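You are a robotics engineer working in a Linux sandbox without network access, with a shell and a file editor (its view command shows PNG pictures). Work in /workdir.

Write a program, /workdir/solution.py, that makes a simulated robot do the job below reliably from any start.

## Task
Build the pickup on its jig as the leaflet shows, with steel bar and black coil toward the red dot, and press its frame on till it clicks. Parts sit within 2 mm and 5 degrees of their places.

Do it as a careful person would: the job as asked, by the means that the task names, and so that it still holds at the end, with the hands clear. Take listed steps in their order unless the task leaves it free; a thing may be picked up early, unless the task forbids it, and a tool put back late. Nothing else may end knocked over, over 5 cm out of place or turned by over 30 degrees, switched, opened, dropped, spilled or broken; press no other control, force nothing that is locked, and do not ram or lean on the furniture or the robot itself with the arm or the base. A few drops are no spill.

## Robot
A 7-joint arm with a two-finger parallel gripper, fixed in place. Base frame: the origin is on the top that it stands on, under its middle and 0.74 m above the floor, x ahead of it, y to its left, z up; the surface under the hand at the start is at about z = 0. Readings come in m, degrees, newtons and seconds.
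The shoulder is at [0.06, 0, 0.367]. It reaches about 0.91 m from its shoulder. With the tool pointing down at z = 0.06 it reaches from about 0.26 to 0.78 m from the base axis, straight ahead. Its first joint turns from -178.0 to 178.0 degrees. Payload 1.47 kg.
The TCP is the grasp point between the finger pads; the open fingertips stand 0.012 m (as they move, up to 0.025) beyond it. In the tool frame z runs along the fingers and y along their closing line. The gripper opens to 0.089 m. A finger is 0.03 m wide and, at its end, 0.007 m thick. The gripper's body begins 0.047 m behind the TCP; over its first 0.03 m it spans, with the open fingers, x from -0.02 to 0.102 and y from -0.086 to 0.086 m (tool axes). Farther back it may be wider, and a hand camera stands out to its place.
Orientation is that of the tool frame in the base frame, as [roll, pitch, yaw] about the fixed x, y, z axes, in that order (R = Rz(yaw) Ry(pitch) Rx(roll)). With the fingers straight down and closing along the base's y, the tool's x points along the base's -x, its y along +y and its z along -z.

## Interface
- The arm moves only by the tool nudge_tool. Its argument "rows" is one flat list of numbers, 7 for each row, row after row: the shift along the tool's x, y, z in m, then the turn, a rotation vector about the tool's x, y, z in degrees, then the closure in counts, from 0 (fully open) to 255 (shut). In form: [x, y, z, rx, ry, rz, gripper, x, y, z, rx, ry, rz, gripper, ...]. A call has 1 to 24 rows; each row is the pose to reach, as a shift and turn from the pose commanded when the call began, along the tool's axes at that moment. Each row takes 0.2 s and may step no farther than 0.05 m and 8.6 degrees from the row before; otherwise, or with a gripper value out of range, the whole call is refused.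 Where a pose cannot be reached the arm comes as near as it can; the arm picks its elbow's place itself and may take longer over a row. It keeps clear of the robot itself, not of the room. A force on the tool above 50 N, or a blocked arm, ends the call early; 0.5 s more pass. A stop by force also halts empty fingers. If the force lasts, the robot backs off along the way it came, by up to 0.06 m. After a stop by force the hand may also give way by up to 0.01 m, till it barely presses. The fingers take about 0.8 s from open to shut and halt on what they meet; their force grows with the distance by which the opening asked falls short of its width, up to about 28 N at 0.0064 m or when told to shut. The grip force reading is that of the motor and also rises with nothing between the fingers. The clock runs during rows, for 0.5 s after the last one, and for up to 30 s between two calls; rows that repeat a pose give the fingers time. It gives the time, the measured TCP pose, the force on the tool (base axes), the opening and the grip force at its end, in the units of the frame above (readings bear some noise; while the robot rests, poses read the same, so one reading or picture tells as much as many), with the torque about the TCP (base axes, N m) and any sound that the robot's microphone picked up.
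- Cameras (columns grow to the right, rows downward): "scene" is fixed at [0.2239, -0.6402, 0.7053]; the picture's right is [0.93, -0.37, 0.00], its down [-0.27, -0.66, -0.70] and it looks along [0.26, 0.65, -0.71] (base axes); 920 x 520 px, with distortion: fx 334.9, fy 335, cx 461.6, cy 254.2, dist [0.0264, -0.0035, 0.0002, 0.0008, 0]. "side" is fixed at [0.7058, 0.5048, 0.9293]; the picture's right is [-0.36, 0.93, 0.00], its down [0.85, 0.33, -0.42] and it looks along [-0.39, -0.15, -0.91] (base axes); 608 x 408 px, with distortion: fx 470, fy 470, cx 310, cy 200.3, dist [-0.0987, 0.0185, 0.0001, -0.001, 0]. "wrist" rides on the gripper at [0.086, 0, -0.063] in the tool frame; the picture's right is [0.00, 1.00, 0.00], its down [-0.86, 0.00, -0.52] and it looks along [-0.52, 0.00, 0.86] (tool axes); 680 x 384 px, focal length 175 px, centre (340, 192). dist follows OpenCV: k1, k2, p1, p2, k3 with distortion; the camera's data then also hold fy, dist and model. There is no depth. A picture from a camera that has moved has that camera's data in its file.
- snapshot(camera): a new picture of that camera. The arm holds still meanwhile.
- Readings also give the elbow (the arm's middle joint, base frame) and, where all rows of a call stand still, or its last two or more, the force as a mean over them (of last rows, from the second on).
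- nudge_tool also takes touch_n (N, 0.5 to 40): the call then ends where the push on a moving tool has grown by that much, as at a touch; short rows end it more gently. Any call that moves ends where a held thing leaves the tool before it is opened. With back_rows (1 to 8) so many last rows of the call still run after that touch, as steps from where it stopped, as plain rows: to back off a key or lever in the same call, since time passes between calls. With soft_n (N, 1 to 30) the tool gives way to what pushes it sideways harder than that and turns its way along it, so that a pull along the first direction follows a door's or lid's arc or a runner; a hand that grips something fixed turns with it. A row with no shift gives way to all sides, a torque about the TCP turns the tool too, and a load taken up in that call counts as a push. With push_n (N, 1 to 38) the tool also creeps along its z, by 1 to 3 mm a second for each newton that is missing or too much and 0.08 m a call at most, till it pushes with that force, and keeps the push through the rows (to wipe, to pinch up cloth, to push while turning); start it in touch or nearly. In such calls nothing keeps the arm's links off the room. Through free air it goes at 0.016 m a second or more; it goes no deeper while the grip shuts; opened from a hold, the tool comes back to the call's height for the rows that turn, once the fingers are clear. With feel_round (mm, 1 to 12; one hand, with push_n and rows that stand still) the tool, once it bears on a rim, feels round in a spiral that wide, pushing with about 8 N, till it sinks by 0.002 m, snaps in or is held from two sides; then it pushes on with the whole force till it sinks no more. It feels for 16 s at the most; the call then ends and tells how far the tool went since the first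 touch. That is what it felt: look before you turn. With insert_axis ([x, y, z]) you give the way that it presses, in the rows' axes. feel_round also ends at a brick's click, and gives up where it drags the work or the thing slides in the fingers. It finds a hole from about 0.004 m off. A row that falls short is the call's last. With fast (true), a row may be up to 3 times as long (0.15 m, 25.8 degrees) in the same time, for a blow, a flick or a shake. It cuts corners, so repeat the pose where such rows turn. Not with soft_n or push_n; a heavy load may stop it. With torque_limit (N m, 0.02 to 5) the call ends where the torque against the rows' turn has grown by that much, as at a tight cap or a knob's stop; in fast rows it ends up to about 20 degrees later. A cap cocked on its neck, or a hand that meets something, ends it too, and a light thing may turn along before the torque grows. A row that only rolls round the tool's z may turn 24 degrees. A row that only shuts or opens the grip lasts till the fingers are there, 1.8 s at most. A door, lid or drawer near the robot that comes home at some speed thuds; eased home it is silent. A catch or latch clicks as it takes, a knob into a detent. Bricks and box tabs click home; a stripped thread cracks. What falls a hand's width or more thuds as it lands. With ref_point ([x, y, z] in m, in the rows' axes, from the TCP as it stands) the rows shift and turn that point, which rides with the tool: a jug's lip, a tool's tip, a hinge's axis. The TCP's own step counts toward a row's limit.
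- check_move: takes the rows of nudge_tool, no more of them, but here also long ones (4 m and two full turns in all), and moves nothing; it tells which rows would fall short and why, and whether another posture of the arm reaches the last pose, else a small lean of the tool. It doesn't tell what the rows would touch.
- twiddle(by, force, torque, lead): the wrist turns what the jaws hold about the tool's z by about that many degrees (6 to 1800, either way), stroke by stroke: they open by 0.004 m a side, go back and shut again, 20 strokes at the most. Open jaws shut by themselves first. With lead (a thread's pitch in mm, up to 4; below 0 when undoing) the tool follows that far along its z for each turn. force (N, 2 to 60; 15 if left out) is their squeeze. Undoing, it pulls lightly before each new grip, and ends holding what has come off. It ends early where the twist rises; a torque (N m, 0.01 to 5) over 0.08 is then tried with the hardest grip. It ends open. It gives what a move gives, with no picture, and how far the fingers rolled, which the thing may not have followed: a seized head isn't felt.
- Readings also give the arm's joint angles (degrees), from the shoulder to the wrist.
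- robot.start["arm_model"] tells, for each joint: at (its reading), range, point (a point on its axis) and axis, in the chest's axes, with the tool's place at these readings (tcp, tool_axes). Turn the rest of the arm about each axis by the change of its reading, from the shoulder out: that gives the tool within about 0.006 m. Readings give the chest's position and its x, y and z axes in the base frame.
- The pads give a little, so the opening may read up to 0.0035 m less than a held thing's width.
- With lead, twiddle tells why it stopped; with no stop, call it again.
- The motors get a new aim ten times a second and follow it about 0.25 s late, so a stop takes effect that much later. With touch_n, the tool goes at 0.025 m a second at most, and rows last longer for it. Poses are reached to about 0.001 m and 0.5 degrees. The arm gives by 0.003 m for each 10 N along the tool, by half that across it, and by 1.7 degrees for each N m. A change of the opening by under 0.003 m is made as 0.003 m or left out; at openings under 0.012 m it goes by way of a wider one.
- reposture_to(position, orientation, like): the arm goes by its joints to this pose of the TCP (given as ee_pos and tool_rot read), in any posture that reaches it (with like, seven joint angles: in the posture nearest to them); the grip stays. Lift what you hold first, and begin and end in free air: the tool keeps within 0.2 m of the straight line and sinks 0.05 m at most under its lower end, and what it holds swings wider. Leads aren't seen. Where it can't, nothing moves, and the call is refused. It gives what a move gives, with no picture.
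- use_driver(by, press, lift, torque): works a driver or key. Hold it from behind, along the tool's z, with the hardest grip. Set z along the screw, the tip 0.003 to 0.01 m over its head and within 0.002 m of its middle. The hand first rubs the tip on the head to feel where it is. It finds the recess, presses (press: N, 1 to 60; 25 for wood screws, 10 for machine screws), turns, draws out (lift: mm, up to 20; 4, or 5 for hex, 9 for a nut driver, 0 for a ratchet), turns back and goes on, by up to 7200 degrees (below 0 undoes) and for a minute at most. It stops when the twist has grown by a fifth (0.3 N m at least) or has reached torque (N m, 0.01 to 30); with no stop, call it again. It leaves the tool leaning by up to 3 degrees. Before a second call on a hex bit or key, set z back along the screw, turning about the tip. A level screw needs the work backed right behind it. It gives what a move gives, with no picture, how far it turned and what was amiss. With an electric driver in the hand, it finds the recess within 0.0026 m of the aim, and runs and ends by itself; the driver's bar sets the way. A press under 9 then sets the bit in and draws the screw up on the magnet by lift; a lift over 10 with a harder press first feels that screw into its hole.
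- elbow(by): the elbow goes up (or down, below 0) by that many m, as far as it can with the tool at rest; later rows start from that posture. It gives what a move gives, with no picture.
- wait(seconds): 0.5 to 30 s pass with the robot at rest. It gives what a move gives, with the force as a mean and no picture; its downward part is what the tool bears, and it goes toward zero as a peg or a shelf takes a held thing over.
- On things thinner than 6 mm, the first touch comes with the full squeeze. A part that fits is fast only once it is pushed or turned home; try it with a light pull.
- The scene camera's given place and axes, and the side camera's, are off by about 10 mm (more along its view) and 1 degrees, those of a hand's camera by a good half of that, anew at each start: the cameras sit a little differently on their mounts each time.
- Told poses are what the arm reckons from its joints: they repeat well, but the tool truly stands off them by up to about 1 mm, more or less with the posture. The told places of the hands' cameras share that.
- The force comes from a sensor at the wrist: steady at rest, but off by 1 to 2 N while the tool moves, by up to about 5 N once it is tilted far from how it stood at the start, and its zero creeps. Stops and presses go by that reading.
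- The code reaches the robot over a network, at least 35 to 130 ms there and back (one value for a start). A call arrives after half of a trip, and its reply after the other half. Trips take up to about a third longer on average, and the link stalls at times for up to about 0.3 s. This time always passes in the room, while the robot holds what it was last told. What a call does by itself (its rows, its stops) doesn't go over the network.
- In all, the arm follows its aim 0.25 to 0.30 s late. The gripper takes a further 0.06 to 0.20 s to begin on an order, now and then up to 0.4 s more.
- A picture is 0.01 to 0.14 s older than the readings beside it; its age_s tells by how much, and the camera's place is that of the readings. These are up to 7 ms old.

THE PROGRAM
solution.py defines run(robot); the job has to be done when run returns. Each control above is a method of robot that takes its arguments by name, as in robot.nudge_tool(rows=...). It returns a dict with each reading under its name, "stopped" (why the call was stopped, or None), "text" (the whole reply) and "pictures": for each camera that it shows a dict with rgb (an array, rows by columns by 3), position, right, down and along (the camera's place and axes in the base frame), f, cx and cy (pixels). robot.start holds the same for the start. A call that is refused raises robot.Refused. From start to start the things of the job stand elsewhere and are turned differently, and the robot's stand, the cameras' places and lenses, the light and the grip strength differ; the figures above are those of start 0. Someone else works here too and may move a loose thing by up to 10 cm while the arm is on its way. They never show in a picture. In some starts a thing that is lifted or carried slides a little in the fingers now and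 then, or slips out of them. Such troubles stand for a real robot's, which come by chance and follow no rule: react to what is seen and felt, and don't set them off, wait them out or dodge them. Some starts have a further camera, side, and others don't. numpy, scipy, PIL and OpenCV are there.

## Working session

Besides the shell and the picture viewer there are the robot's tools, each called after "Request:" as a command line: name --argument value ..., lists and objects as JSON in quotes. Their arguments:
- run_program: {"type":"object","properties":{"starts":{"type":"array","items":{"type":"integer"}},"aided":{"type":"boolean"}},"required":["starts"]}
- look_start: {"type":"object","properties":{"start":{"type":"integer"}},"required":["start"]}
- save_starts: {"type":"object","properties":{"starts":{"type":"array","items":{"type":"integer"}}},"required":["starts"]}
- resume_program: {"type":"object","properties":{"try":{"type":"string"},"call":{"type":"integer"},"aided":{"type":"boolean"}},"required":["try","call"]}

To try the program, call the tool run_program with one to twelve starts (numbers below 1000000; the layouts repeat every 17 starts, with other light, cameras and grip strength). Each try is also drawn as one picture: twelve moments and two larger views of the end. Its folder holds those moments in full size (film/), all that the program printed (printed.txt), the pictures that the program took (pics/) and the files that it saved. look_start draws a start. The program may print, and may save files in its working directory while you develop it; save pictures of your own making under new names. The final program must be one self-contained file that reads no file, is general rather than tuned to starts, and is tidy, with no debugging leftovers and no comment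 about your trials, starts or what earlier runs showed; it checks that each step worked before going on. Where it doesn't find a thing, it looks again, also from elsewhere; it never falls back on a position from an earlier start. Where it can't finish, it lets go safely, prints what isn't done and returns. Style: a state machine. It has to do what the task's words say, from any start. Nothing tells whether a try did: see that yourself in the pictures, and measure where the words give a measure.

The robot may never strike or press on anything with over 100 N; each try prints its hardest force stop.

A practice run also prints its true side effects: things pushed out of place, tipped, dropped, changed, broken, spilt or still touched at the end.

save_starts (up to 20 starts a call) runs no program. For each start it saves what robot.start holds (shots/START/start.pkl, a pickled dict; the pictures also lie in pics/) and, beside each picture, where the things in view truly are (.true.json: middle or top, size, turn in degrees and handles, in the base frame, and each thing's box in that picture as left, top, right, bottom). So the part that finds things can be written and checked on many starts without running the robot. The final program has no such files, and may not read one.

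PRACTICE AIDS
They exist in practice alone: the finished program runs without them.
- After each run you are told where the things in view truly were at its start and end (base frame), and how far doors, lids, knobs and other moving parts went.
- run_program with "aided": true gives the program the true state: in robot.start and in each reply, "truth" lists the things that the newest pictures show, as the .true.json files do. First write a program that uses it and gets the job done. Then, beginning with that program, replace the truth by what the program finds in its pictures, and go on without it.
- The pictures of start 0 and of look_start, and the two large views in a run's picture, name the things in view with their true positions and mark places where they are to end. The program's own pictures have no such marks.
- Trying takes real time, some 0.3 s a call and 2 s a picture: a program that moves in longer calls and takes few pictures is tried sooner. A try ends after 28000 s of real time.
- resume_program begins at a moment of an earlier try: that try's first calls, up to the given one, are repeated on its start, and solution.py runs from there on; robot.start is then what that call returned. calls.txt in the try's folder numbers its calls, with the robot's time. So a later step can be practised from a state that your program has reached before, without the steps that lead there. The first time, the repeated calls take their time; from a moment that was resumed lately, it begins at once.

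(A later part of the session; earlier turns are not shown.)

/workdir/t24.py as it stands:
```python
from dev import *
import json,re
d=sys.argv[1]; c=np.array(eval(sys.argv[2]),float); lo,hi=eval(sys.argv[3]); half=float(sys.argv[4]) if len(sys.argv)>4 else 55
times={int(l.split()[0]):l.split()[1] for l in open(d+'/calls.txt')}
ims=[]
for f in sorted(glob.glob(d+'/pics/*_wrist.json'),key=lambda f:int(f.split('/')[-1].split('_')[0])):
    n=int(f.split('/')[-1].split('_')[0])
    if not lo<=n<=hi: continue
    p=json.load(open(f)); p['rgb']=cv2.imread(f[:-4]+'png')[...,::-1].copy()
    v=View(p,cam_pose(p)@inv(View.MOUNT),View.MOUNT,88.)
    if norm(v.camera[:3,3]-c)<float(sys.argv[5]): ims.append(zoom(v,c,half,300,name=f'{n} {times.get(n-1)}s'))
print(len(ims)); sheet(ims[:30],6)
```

Request:
run_program --starts '[152,153,154,155,156,157,158,159,160,161,162,163]' --aided false

```text
start 152: the program ran to its end; ended at 819 s after 631 calls; force stops 0; side effects: none; picture: runs/048_start152/film.png
truly, at the start (base frame, m): brass baseplate middle [0.387, 0.192, 0.02], turned 86.0 degrees; bar magnet middle [0.467, 0.048, 0.003], turned 86.0 degrees; steel keeper bar middle [0.553, 0.324, 0.003], turned -82.0 degrees; maple spacer middle [0.604, 0.311, 0.003], turned 70.0 degrees; black coil middle [0.636, 0.055, 0.007], turned 148.0 degrees; cream coil middle [0.657, 0.126, 0.009], turned 124.0 degrees; walnut face plate middle [0.721, 0.107, 0.018], turned 0.0 degrees; nickel pickup frame middle [0.381, 0.027, 0.012], turned 144.0 degrees
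truly, at the end (base frame, m): brass baseplate middle [0.55, 0.198, 0.039], turned -180.0 degrees; bar magnet middle [0.55, 0.198, 0.039], turned 0.0 degrees; steel keeper bar middle [0.55, 0.188, 0.039], turned 0.0 degrees; maple spacer middle [0.551, 0.208, 0.038], turned -180.0 degrees; black coil middle [0.551, 0.188, 0.049], turned 0.0 degrees; cream coil middle [0.551, 0.207, 0.047], turned 0.0 degrees; walnut face plate middle [0.551, 0.198, 0.054], turned 0.0 degrees; nickel pickup frame middle [0.55, 0.198, 0.046], turned -180.0 degrees; leaflet middle [0.507, 0.5, 0.133], turned -3.0 degrees
The pickup is built and its frame has clicked.

start 153: the program ran to its end; ended at 877 s after 696 calls; force stops 0; side effects: none; picture: runs/048_start153/film.png
truly, at the start (base frame, m): brass baseplate middle [0.409, 0.29, 0.014], turned 100.0 degrees; bar magnet middle [0.497, 0.4, 0.003], turned -156.0 degrees; steel keeper bar middle [0.144, 0.376, 0.009], turned -47.0 degrees; maple spacer middle [0.219, 0.592, 0.003], turned 49.0 degrees; black coil middle [0.356, 0.641, 0.021], turned -63.0 degrees; cream coil middle [0.151, 0.489, 0.006], turned -72.0 degrees; walnut face plate middle [0.504, 0.514, 0.018], turned 45.0 degrees; nickel pickup frame middle [0.233, 0.324, 0.028], turned 45.0 degrees; leaflet middle [0.118, 0.67, 0.133], turned 46.0 degrees; copper wire spool middle [-0.187, 0.356, 0.22], turned 45.0 degrees
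truly, at the end (base frame, m): brass baseplate middle [0.32, 0.458, 0.039], turned 45.0 degrees; bar magnet middle [0.321, 0.458, 0.039], turned -135.0 degrees; steel keeper bar middle [0.327, 0.452, 0.039], turned -135.0 degrees; maple spacer middle [0.314, 0.465, 0.038], turned -135.0 degrees; black coil middle [0.327, 0.452, 0.049], turned 45.0 degrees; cream coil middle [0.314, 0.465, 0.047], turned 45.0 degrees; walnut face plate middle [0.32, 0.459, 0.054], turned 45.0 degrees; nickel pickup frame middle [0.32, 0.458, 0.046], turned 45.0 degrees; leaflet middle [0.118, 0.67, 0.133], turned 46.0 degrees
The pickup is built and its frame has clicked.

start 154: the program ran to its end; ended at 1034 s after 800 calls; force stops 0; side effects: none; picture: runs/048_start154/film.png
truly, at the start (base frame, m): brass baseplate middle [0.262, -0.056, 0.014], turned -146.0 degrees; bar magnet middle [0.254, 0.126, 0.003], turned -100.0 degrees; steel keeper bar middle [0.31, 0.163, 0.003], turned -179.0 degrees; maple spacer middle [0.55, 0.181, 0.018], turned 130.0 degrees; black coil middle [0.59, 0.026, 0.007], turned 109.0 degrees; cream coil middle [0.366, -0.003, 0.006], turned 110.0 degrees; walnut face plate middle [0.52, 0.007, 0.018], turned 0.0 degrees; nickel pickup frame middle [0.191, 0.175, 0.028], turned -55.0 degrees
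truly, at the end (base frame, m): brass baseplate middle [0.35, 0.097, 0.039], turned 0.0 degrees; bar magnet middle [0.351, 0.097, 0.039], turned 180.0 degrees; steel keeper bar middle [0.351, 0.088, 0.039], turned 0.0 degrees; maple spacer middle [0.351, 0.107, 0.038], turned 180.0 degrees; black coil middle [0.351, 0.088, 0.049], turned 0.0 degrees; cream coil middle [0.351, 0.107, 0.047], turned 0.0 degrees; walnut face plate middle [0.351, 0.098, 0.054], turned 0.0 degrees; nickel pickup frame middle [0.35, 0.097, 0.046], turned 0.0 degrees; leaflet middle [0.301, 0.367, 0.133], turned -7.0 degrees
The pickup is built and its frame has clicked.

start 155: the program ran to its end; ended at 1245 s after 920 calls; force stops 0; side effects: none; picture: runs/048_start155/film.png
truly, at the start (base frame, m): brass baseplate middle [0.495, -0.053, 0.014], turned -2.0 degrees; bar magnet middle [0.585, -0.055, 0.003], turned -11.0 degrees; steel keeper bar middle [0.414, 0.022, 0.003], turned -130.0 degrees; maple spacer middle [0.718, 0.074, 0.003], turned -86.0 degrees; black coil middle [0.58, 0.151, 0.018], turned 104.0 degrees; cream coil middle [0.324, 0.263, 0.006], turned 2.0 degrees; walnut face plate middle [0.62, 0.007, 0.018], turned 0.0 degrees; nickel pickup frame middle [0.316, 0.147, 0.025], turned 119.0 degrees
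truly, at the end (base frame, m): brass baseplate middle [0.45, 0.098, 0.039], turned 0.0 degrees; bar magnet middle [0.45, 0.098, 0.039], turned 0.0 degrees; steel keeper bar middle [0.451, 0.088, 0.039], turned 0.0 degrees; maple spacer middle [0.451, 0.107, 0.038], turned 0.0 degrees; black coil middle [0.451, 0.088, 0.049], turned 0.0 degrees; cream coil middle [0.451, 0.107, 0.047], turned 0.0 degrees; walnut face plate middle [0.451, 0.098, 0.054], turned 0.0 degrees; nickel pickup frame middle [0.45, 0.098, 0.046], turned 0.0 degrees; leaflet middle [0.496, 0.397, 0.133], turned -2.0 degrees
Setback in 'take': the fingers aren't holding the magnet
Setback in 'approach': stopped in row 4: the held thing left the tool; the commanded pose is now the measured one
Setback in 'relay': stopped in row 2: the held thing left the tool; the commanded pose is now the measured one
The pickup is built and its frame has clicked.

start 156: the program ran to its end; ended at 1197 s after 898 calls; force stops 0; side effects: none; picture: runs/048_start156/film.png
truly, at the start (base frame, m): brass baseplate middle [0.466, -0.089, 0.014], turned 49.0 degrees; bar magnet middle [0.538, -0.009, 0.003], turned 174.0 degrees; steel keeper bar middle [0.433, 0.223, 0.003], turned 154.0 degrees; maple spacer middle [0.675, -0.044, 0.003], turned -89.0 degrees; black coil middle [0.698, 0.05, 0.007], turned 139.0 degrees; cream coil middle [0.585, 0.243, 0.006], turned -19.0 degrees; walnut face plate middle [0.62, 0.007, 0.018], turned 0.0 degrees; nickel pickup frame middle [0.323, -0.078, 0.012], turned -122.0 degrees
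truly, at the end (base frame, m): brass baseplate middle [0.45, 0.097, 0.039], turned 0.0 degrees; bar magnet middle [0.451, 0.097, 0.039], turned -180.0 degrees; steel keeper bar middle [0.451, 0.088, 0.039], turned 180.0 degrees; maple spacer middle [0.451, 0.107, 0.038], turned 0.0 degrees; black coil middle [0.451, 0.088, 0.049], turned 0.0 degrees; cream coil middle [0.451, 0.106, 0.047], turned -1.0 degrees; walnut face plate middle [0.451, 0.097, 0.054], turned -1.0 degrees; nickel pickup frame middle [0.45, 0.097, 0.046], turned 180.0 degrees; leaflet middle [0.431, 0.4, 0.133], turned -2.0 degrees
Setback in 'inspect': the magnet isn't where it was
Setback in 'approach': stopped in row 4: the held thing left the tool; the commanded pose is now the measured one
Setback in 'approach': stopped in row 6: the held thing left the tool; the commanded pose is now the measured one
The pickup is built and its frame has clicked.

start 157: the program ran to its end; ended at 901 s after 690 calls; force stops 0; side effects: none; picture: runs/048_start157/film.png
truly, at the start (base frame, m): brass baseplate middle [0.431, 0.214, 0.014], turned 159.0 degrees; bar magnet middle [0.333, 0.176, 0.003], turned 164.0 degrees; steel keeper bar middle [0.236, 0.084, 0.01], turned 82.0 degrees; maple spacer middle [0.659, 0.087, 0.003], turned 64.0 degrees; black coil middle [0.334, -0.047, 0.007], turned 114.0 degrees; cream coil middle [0.241, 0.003, 0.018], turned -58.0 degrees; walnut face plate middle [0.57, 0.007, 0.018], turned 0.0 degrees; nickel pickup frame middle [0.462, -0.037, 0.012], turned 109.0 degrees; leaflet middle [0.386, 0.384, 0.133], turned -4.0 degrees
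truly, at the end (base frame, m): brass baseplate middle [0.4, 0.097, 0.039], turned 180.0 degrees; bar magnet middle [0.401, 0.098, 0.039], turned 180.0 degrees; steel keeper bar middle [0.401, 0.088, 0.039], turned 0.0 degrees; maple spacer middle [0.401, 0.107, 0.038], turned -180.0 degrees; black coil middle [0.401, 0.088, 0.049], turned -1.0 degrees; cream coil middle [0.401, 0.107, 0.047], turned 0.0 degrees; walnut face plate middle [0.4, 0.097, 0.054], turned 0.0 degrees; nickel pickup frame middle [0.4, 0.097, 0.046], turned 180.0 degrees; leaflet middle [0.386, 0.384, 0.133], turned -4.0 degrees
The pickup is built and its frame has clicked.

start 158: the program ran to its end; ended at 1398 s after 1003 calls; force stops 0; side effects: none; picture: runs/048_start158/film.png
truly, at the start (base frame, m): brass baseplate middle [0.229, -0.092, 0.02], turned 112.0 degrees; bar magnet middle [0.299, -0.008, 0.015], turned -50.0 degrees; steel keeper bar middle [0.437, -0.226, 0.009], turned 13.0 degrees; maple spacer middle [0.574, -0.133, 0.003], turned 151.0 degrees; black coil middle [0.267, -0.244, 0.007], turned -80.0 degrees; cream coil middle [0.183, -0.213, 0.006], turned 117.0 degrees; walnut face plate middle [0.408, -0.327, 0.018], turned -45.0 degrees; nickel pickup frame middle [0.4, -0.006, 0.012], turned -23.0 degrees
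truly, at the end (base frame, m): brass baseplate middle [0.352, -0.144, 0.039], turned -45.0 degrees; bar magnet middle [0.352, -0.144, 0.039], turned 136.0 degrees; steel keeper bar middle [0.346, -0.151, 0.039], turned 135.0 degrees; maple spacer middle [0.359, -0.137, 0.038], turned 135.0 degrees; black coil middle [0.346, -0.15, 0.049], turned -45.0 degrees; cream coil middle [0.359, -0.137, 0.047], turned -45.0 degrees; walnut face plate middle [0.353, -0.143, 0.054], turned -45.0 degrees; nickel pickup frame middle [0.352, -0.144, 0.046], turned -45.0 degrees; leaflet middle [0.602, 0.049, 0.133], turned -46.0 degrees
Setback in 'approach': stopped in row 11: the held thing left the tool; the commanded pose is now the measured one
Setback in 'relay': stopped in row 7: the held thing left the tool; the commanded pose is now the measured one
The pickup is built and its frame has clicked.

start 159: the program ran to its end; ended at 966 s after 719 calls; force stops 0; side effects: none; picture: runs/048_start159/film.png
truly, at the start (base frame, m): brass baseplate middle [0.273, 0.105, 0.02], turned -170.0 degrees; bar magnet middle [0.531, 0.163, 0.014], turned 17.0 degrees; steel keeper bar middle [0.545, 0.237, 0.019], turned 74.0 degrees; maple spacer middle [0.463, 0.278, 0.003], turned -118.0 degrees; black coil middle [0.658, 0.231, 0.007], turned 161.0 degrees; cream coil middle [0.382, 0.289, 0.006], turned 72.0 degrees; walnut face plate middle [0.57, 0.107, 0.018], turned 0.0 degrees; nickel pickup frame middle [0.462, 0.044, 0.012], turned 95.0 degrees; leaflet middle [0.457, 0.455, 0.133], turned 4.0 degrees; copper wire spool middle [0.79, 0.484, 0.052], turned 0.0 degrees
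truly, at the end (base frame, m): brass baseplate middle [0.4, 0.198, 0.039], turned 180.0 degrees; bar magnet middle [0.401, 0.198, 0.039], turned 0.0 degrees; steel keeper bar middle [0.401, 0.188, 0.039], turned 179.0 degrees; maple spacer middle [0.401, 0.207, 0.038], turned 180.0 degrees; black coil middle [0.401, 0.188, 0.049], turned -1.0 degrees; cream coil middle [0.401, 0.207, 0.047], turned 0.0 degrees; walnut face plate middle [0.401, 0.198, 0.054], turned 0.0 degrees; nickel pickup frame middle [0.4, 0.198, 0.046], turned 0.0 degrees; leaflet middle [0.457, 0.455, 0.133], turned 4.0 degrees
The pickup is built and its frame has clicked.

start 160: the program ran to its end; ended at 889 s after 679 calls; force stops 0; side effects: none; picture: runs/048_start160/film.png
truly, at the start (base frame, m): brass baseplate middle [0.362, -0.114, 0.014], turned -172.0 degrees; bar magnet middle [0.607, 0.008, 0.003], turned 89.0 degrees; steel keeper bar middle [0.511, 0.236, 0.003], turned 10.0 degrees; maple spacer middle [0.747, 0.154, 0.003], turned 127.0 degrees; black coil middle [0.609, 0.199, 0.01], turned 92.0 degrees; cream coil middle [0.402, 0.192, 0.009], turned 172.0 degrees; walnut face plate middle [0.67, 0.007, 0.018], turned 0.0 degrees; nickel pickup frame middle [0.5, -0.082, 0.012], turned 155.0 degrees
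truly, at the end (base frame, m): brass baseplate middle [0.5, 0.097, 0.039], turned 180.0 degrees; bar magnet middle [0.501, 0.097, 0.039], turned -180.0 degrees; steel keeper bar middle [0.501, 0.087, 0.039], turned 180.0 degrees; maple spacer middle [0.501, 0.106, 0.038], turned 0.0 degrees; black coil middle [0.501, 0.087, 0.049], turned 0.0 degrees; cream coil middle [0.501, 0.106, 0.047], turned 0.0 degrees; walnut face plate middle [0.501, 0.097, 0.054], turned 0.0 degrees; nickel pickup frame middle [0.5, 0.097, 0.046], turned 180.0 degrees; leaflet middle [0.468, 0.39, 0.133], turned 2.0 degrees
The pickup is built and its frame has clicked.

start 161: the program ran to its end; ended at 1088 s after 823 calls; force stops 0; side effects: none; picture: runs/048_start161/film.png
truly, at the start (base frame, m): brass baseplate middle [0.324, -0.07, 0.014], turned 53.0 degrees; bar magnet middle [0.342, 0.066, 0.003], turned -167.0 degrees; steel keeper bar middle [0.393, 0.24, 0.003], turned 12.0 degrees; maple spacer middle [0.487, 0.164, 0.017], turned 165.0 degrees; black coil middle [0.601, 0.01, 0.007], turned 144.0 degrees; cream coil middle [0.264, 0.269, 0.006], turned 10.0 degrees; walnut face plate middle [0.52, 0.057, 0.018], turned 0.0 degrees; nickel pickup frame middle [0.446, 0.021, 0.012], turned -77.0 degrees
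truly, at the end (base frame, m): brass baseplate middle [0.35, 0.147, 0.039], turned 0.0 degrees; bar magnet middle [0.351, 0.148, 0.039], turned -180.0 degrees; steel keeper bar middle [0.351, 0.138, 0.039], turned 0.0 degrees; maple spacer middle [0.351, 0.157, 0.038], turned 0.0 degrees; black coil middle [0.351, 0.138, 0.049], turned 0.0 degrees; cream coil middle [0.351, 0.157, 0.047], turned 0.0 degrees; walnut face plate middle [0.351, 0.148, 0.054], turned 0.0 degrees; nickel pickup frame middle [0.35, 0.147, 0.046], turned 0.0 degrees; leaflet middle [0.356, 0.434, 0.133], turned 3.0 degrees; copper wire spool middle [-0.05, 0.422, 0.052], turned 0.0 degrees
Setback in 'take': the frame has been moved
The pickup is built and its frame has clicked.

start 162: the program ran to its end; ended at 1258 s after 913 calls; force stops 0; side effects: none; picture: runs/048_start162/film.png
truly, at the start (base frame, m): brass baseplate middle [0.262, 0.071, 0.017], turned 167.0 degrees; bar magnet middle [0.362, -0.041, 0.003], turned 159.0 degrees; steel keeper bar middle [0.261, 0.189, 0.003], turned -120.0 degrees; maple spacer middle [0.429, 0.249, 0.003], turned -110.0 degrees; black coil middle [0.344, 0.262, 0.007], turned 61.0 degrees; cream coil middle [0.346, 0.062, 0.006], turned 106.0 degrees; walnut face plate middle [0.52, 0.057, 0.018], turned 0.0 degrees; nickel pickup frame middle [0.46, -0.008, 0.012], turned -24.0 degrees
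truly, at the end (base frame, m): brass baseplate middle [0.35, 0.148, 0.039], turned 0.0 degrees; steel keeper bar middle [0.351, 0.139, 0.039], turned -180.0 degrees; maple spacer middle [0.35, 0.157, 0.038], turned 0.0 degrees; black coil middle [0.351, 0.138, 0.049], turned 0.0 degrees; cream coil middle [0.351, 0.157, 0.047], turned 0.0 degrees; walnut face plate middle [0.35, 0.148, 0.054], turned 0.0 degrees; nickel pickup frame middle [0.35, 0.148, 0.046], turned 0.0 degrees; leaflet middle [0.367, 0.437, 0.133], turned 6.0 degrees
Setback in 'take': stopped in row 5: the held thing left the tool; the commanded pose is now the measured one
Setback in 'relay': stopped in row 8: the held thing left the tool; the commanded pose is now the measured one
Setback in 'take': stopped in row 4: the held thing left the tool; the commanded pose is now the measured one
The pickup is built and its frame has clicked.

start 163: the program ran to its end; ended at 983 s after 740 calls; force stops 0; side effects: none; picture: runs/048_start163/film.png
truly, at the start (base frame, m): brass baseplate middle [0.254, 0.359, 0.018], turned 119.0 degrees; bar magnet middle [0.582, 0.526, 0.006], turned -17.0 degrees; steel keeper bar middle [0.352, 0.392, 0.003], turned -114.0 degrees; maple spacer middle [0.322, 0.602, 0.003], turned 147.0 degrees; black coil middle [0.27, 0.571, 0.007], turned -106.0 degrees; cream coil middle [0.243, 0.484, 0.006], turned -101.0 degrees; walnut face plate middle [0.504, 0.514, 0.018], turned 45.0 degrees; nickel pickup frame middle [0.407, 0.29, 0.012], turned 84.0 degrees; copper wire spool middle [-0.187, 0.356, 0.22], turned 45.0 degrees; leaflet middle [0.113, 0.649, 0.133], turned 53.0 degrees; copper wire spool middle [-0.157, 0.369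, 0.052], turned 45.0 degrees; copper wire spool middle [-0.261, 0.282, 0.052], turned 45.0 degrees
truly, at the end (base frame, m): brass baseplate middle [0.321, 0.458, 0.039], turned -135.0 degrees; bar magnet middle [0.321, 0.458, 0.039], turned -135.0 degrees; steel keeper bar middle [0.328, 0.451, 0.039], turned -135.0 degrees; maple spacer middle [0.314, 0.464, 0.038], turned -134.0 degrees; black coil middle [0.328, 0.451, 0.049], turned 45.0 degrees; cream coil middle [0.314, 0.465, 0.047], turned 45.0 degrees; walnut face plate middle [0.321, 0.458, 0.054], turned 45.0 degrees; nickel pickup frame middle [0.321, 0.458, 0.046], turned 45.0 degrees; leaflet middle [0.113, 0.649, 0.133], turned 53.0 degrees
The pickup is built and its frame has clicked.
```

```bash
cd /workdir && export OMP_NUM_THREADS=1 && md5sum solution.py bak/final2/solution.py runs/048_start162/solution.py && python3 t24.py runs/048_start162 "(350,148,42)" "(130,920)" 55 128; grep -c "left the tool" runs/048_*/printed.txt
```

```text
f41def6f28a092730b1683dadb1d00a3  solution.py
f41def6f28a092730b1683dadb1d00a3  bak/final2/solution.py
f41def6f28a092730b1683dadb1d00a3  runs/048_start162/solution.py
21
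runs/048_start152/printed.txt:0
runs/048_start153/printed.txt:0
runs/048_start154/printed.txt:0
runs/048_start155/printed.txt:2
runs/048_start156/printed.txt:2
runs/048_start157/printed.txt:0
runs/048_start158/printed.txt:2
runs/048_start159/printed.txt:0
runs/048_start160/printed.txt:0
runs/048_start161/printed.txt:0
runs/048_start162/printed.txt:3
runs/048_start163/printed.txt:0
```

View /workdir/v/a.png

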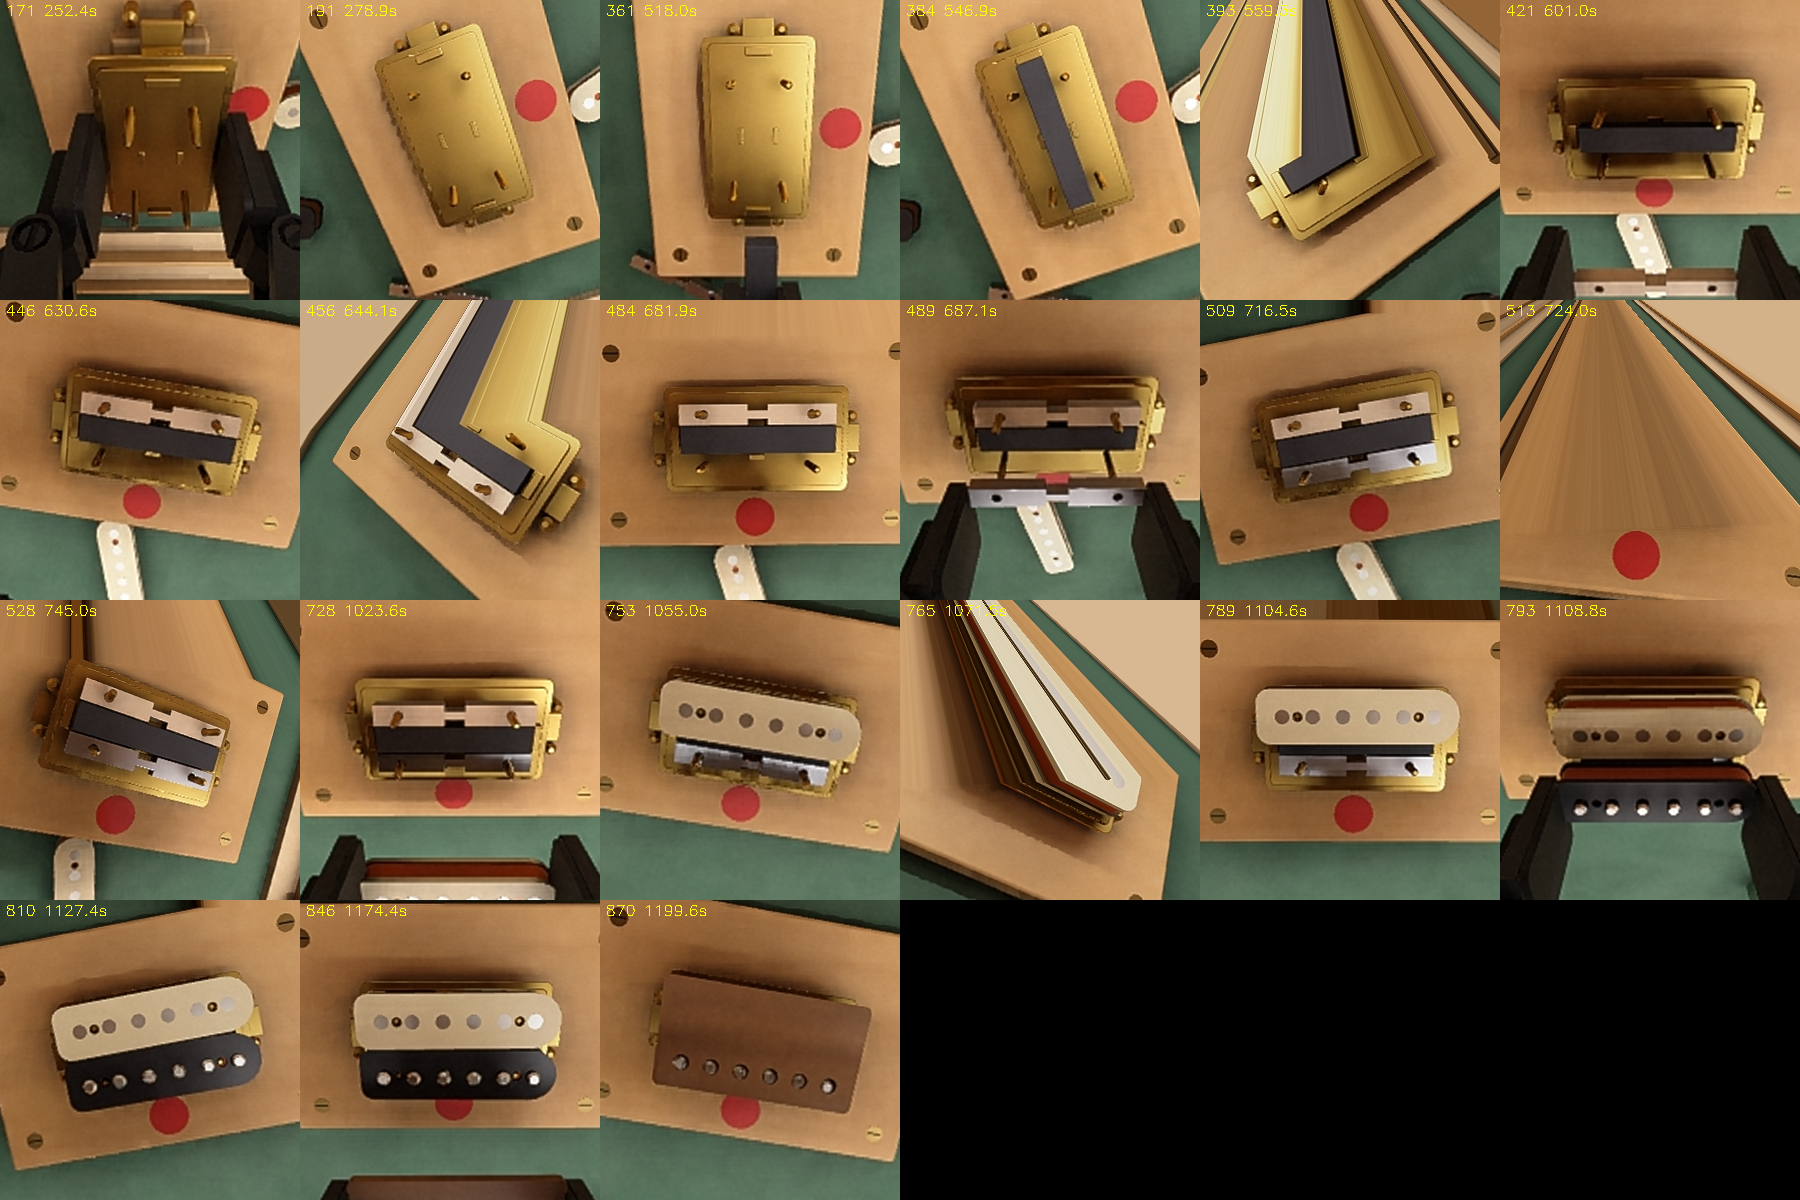

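View /workdir/runs/048_start162/film.png

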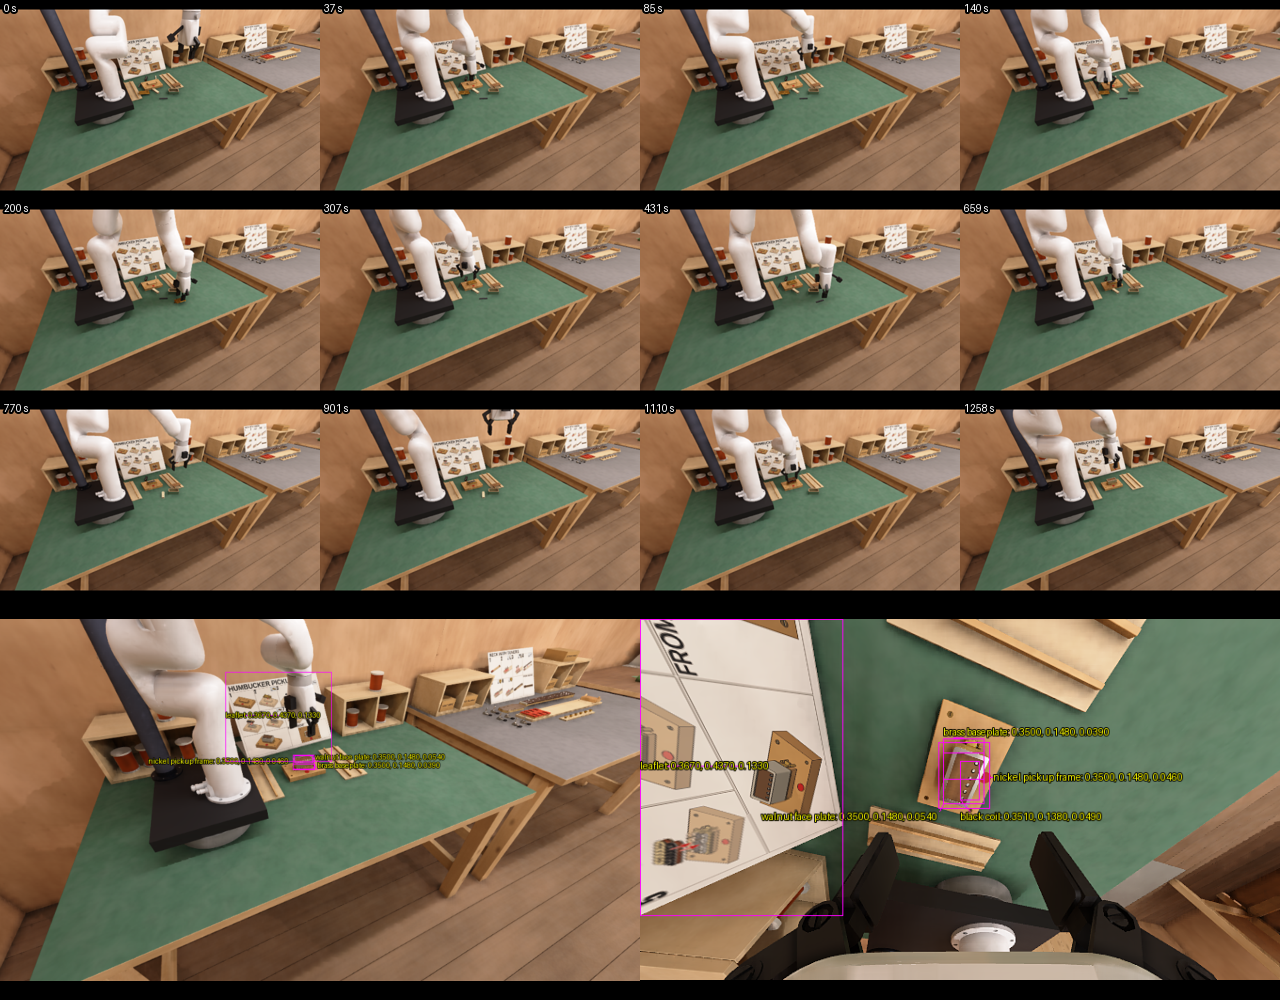

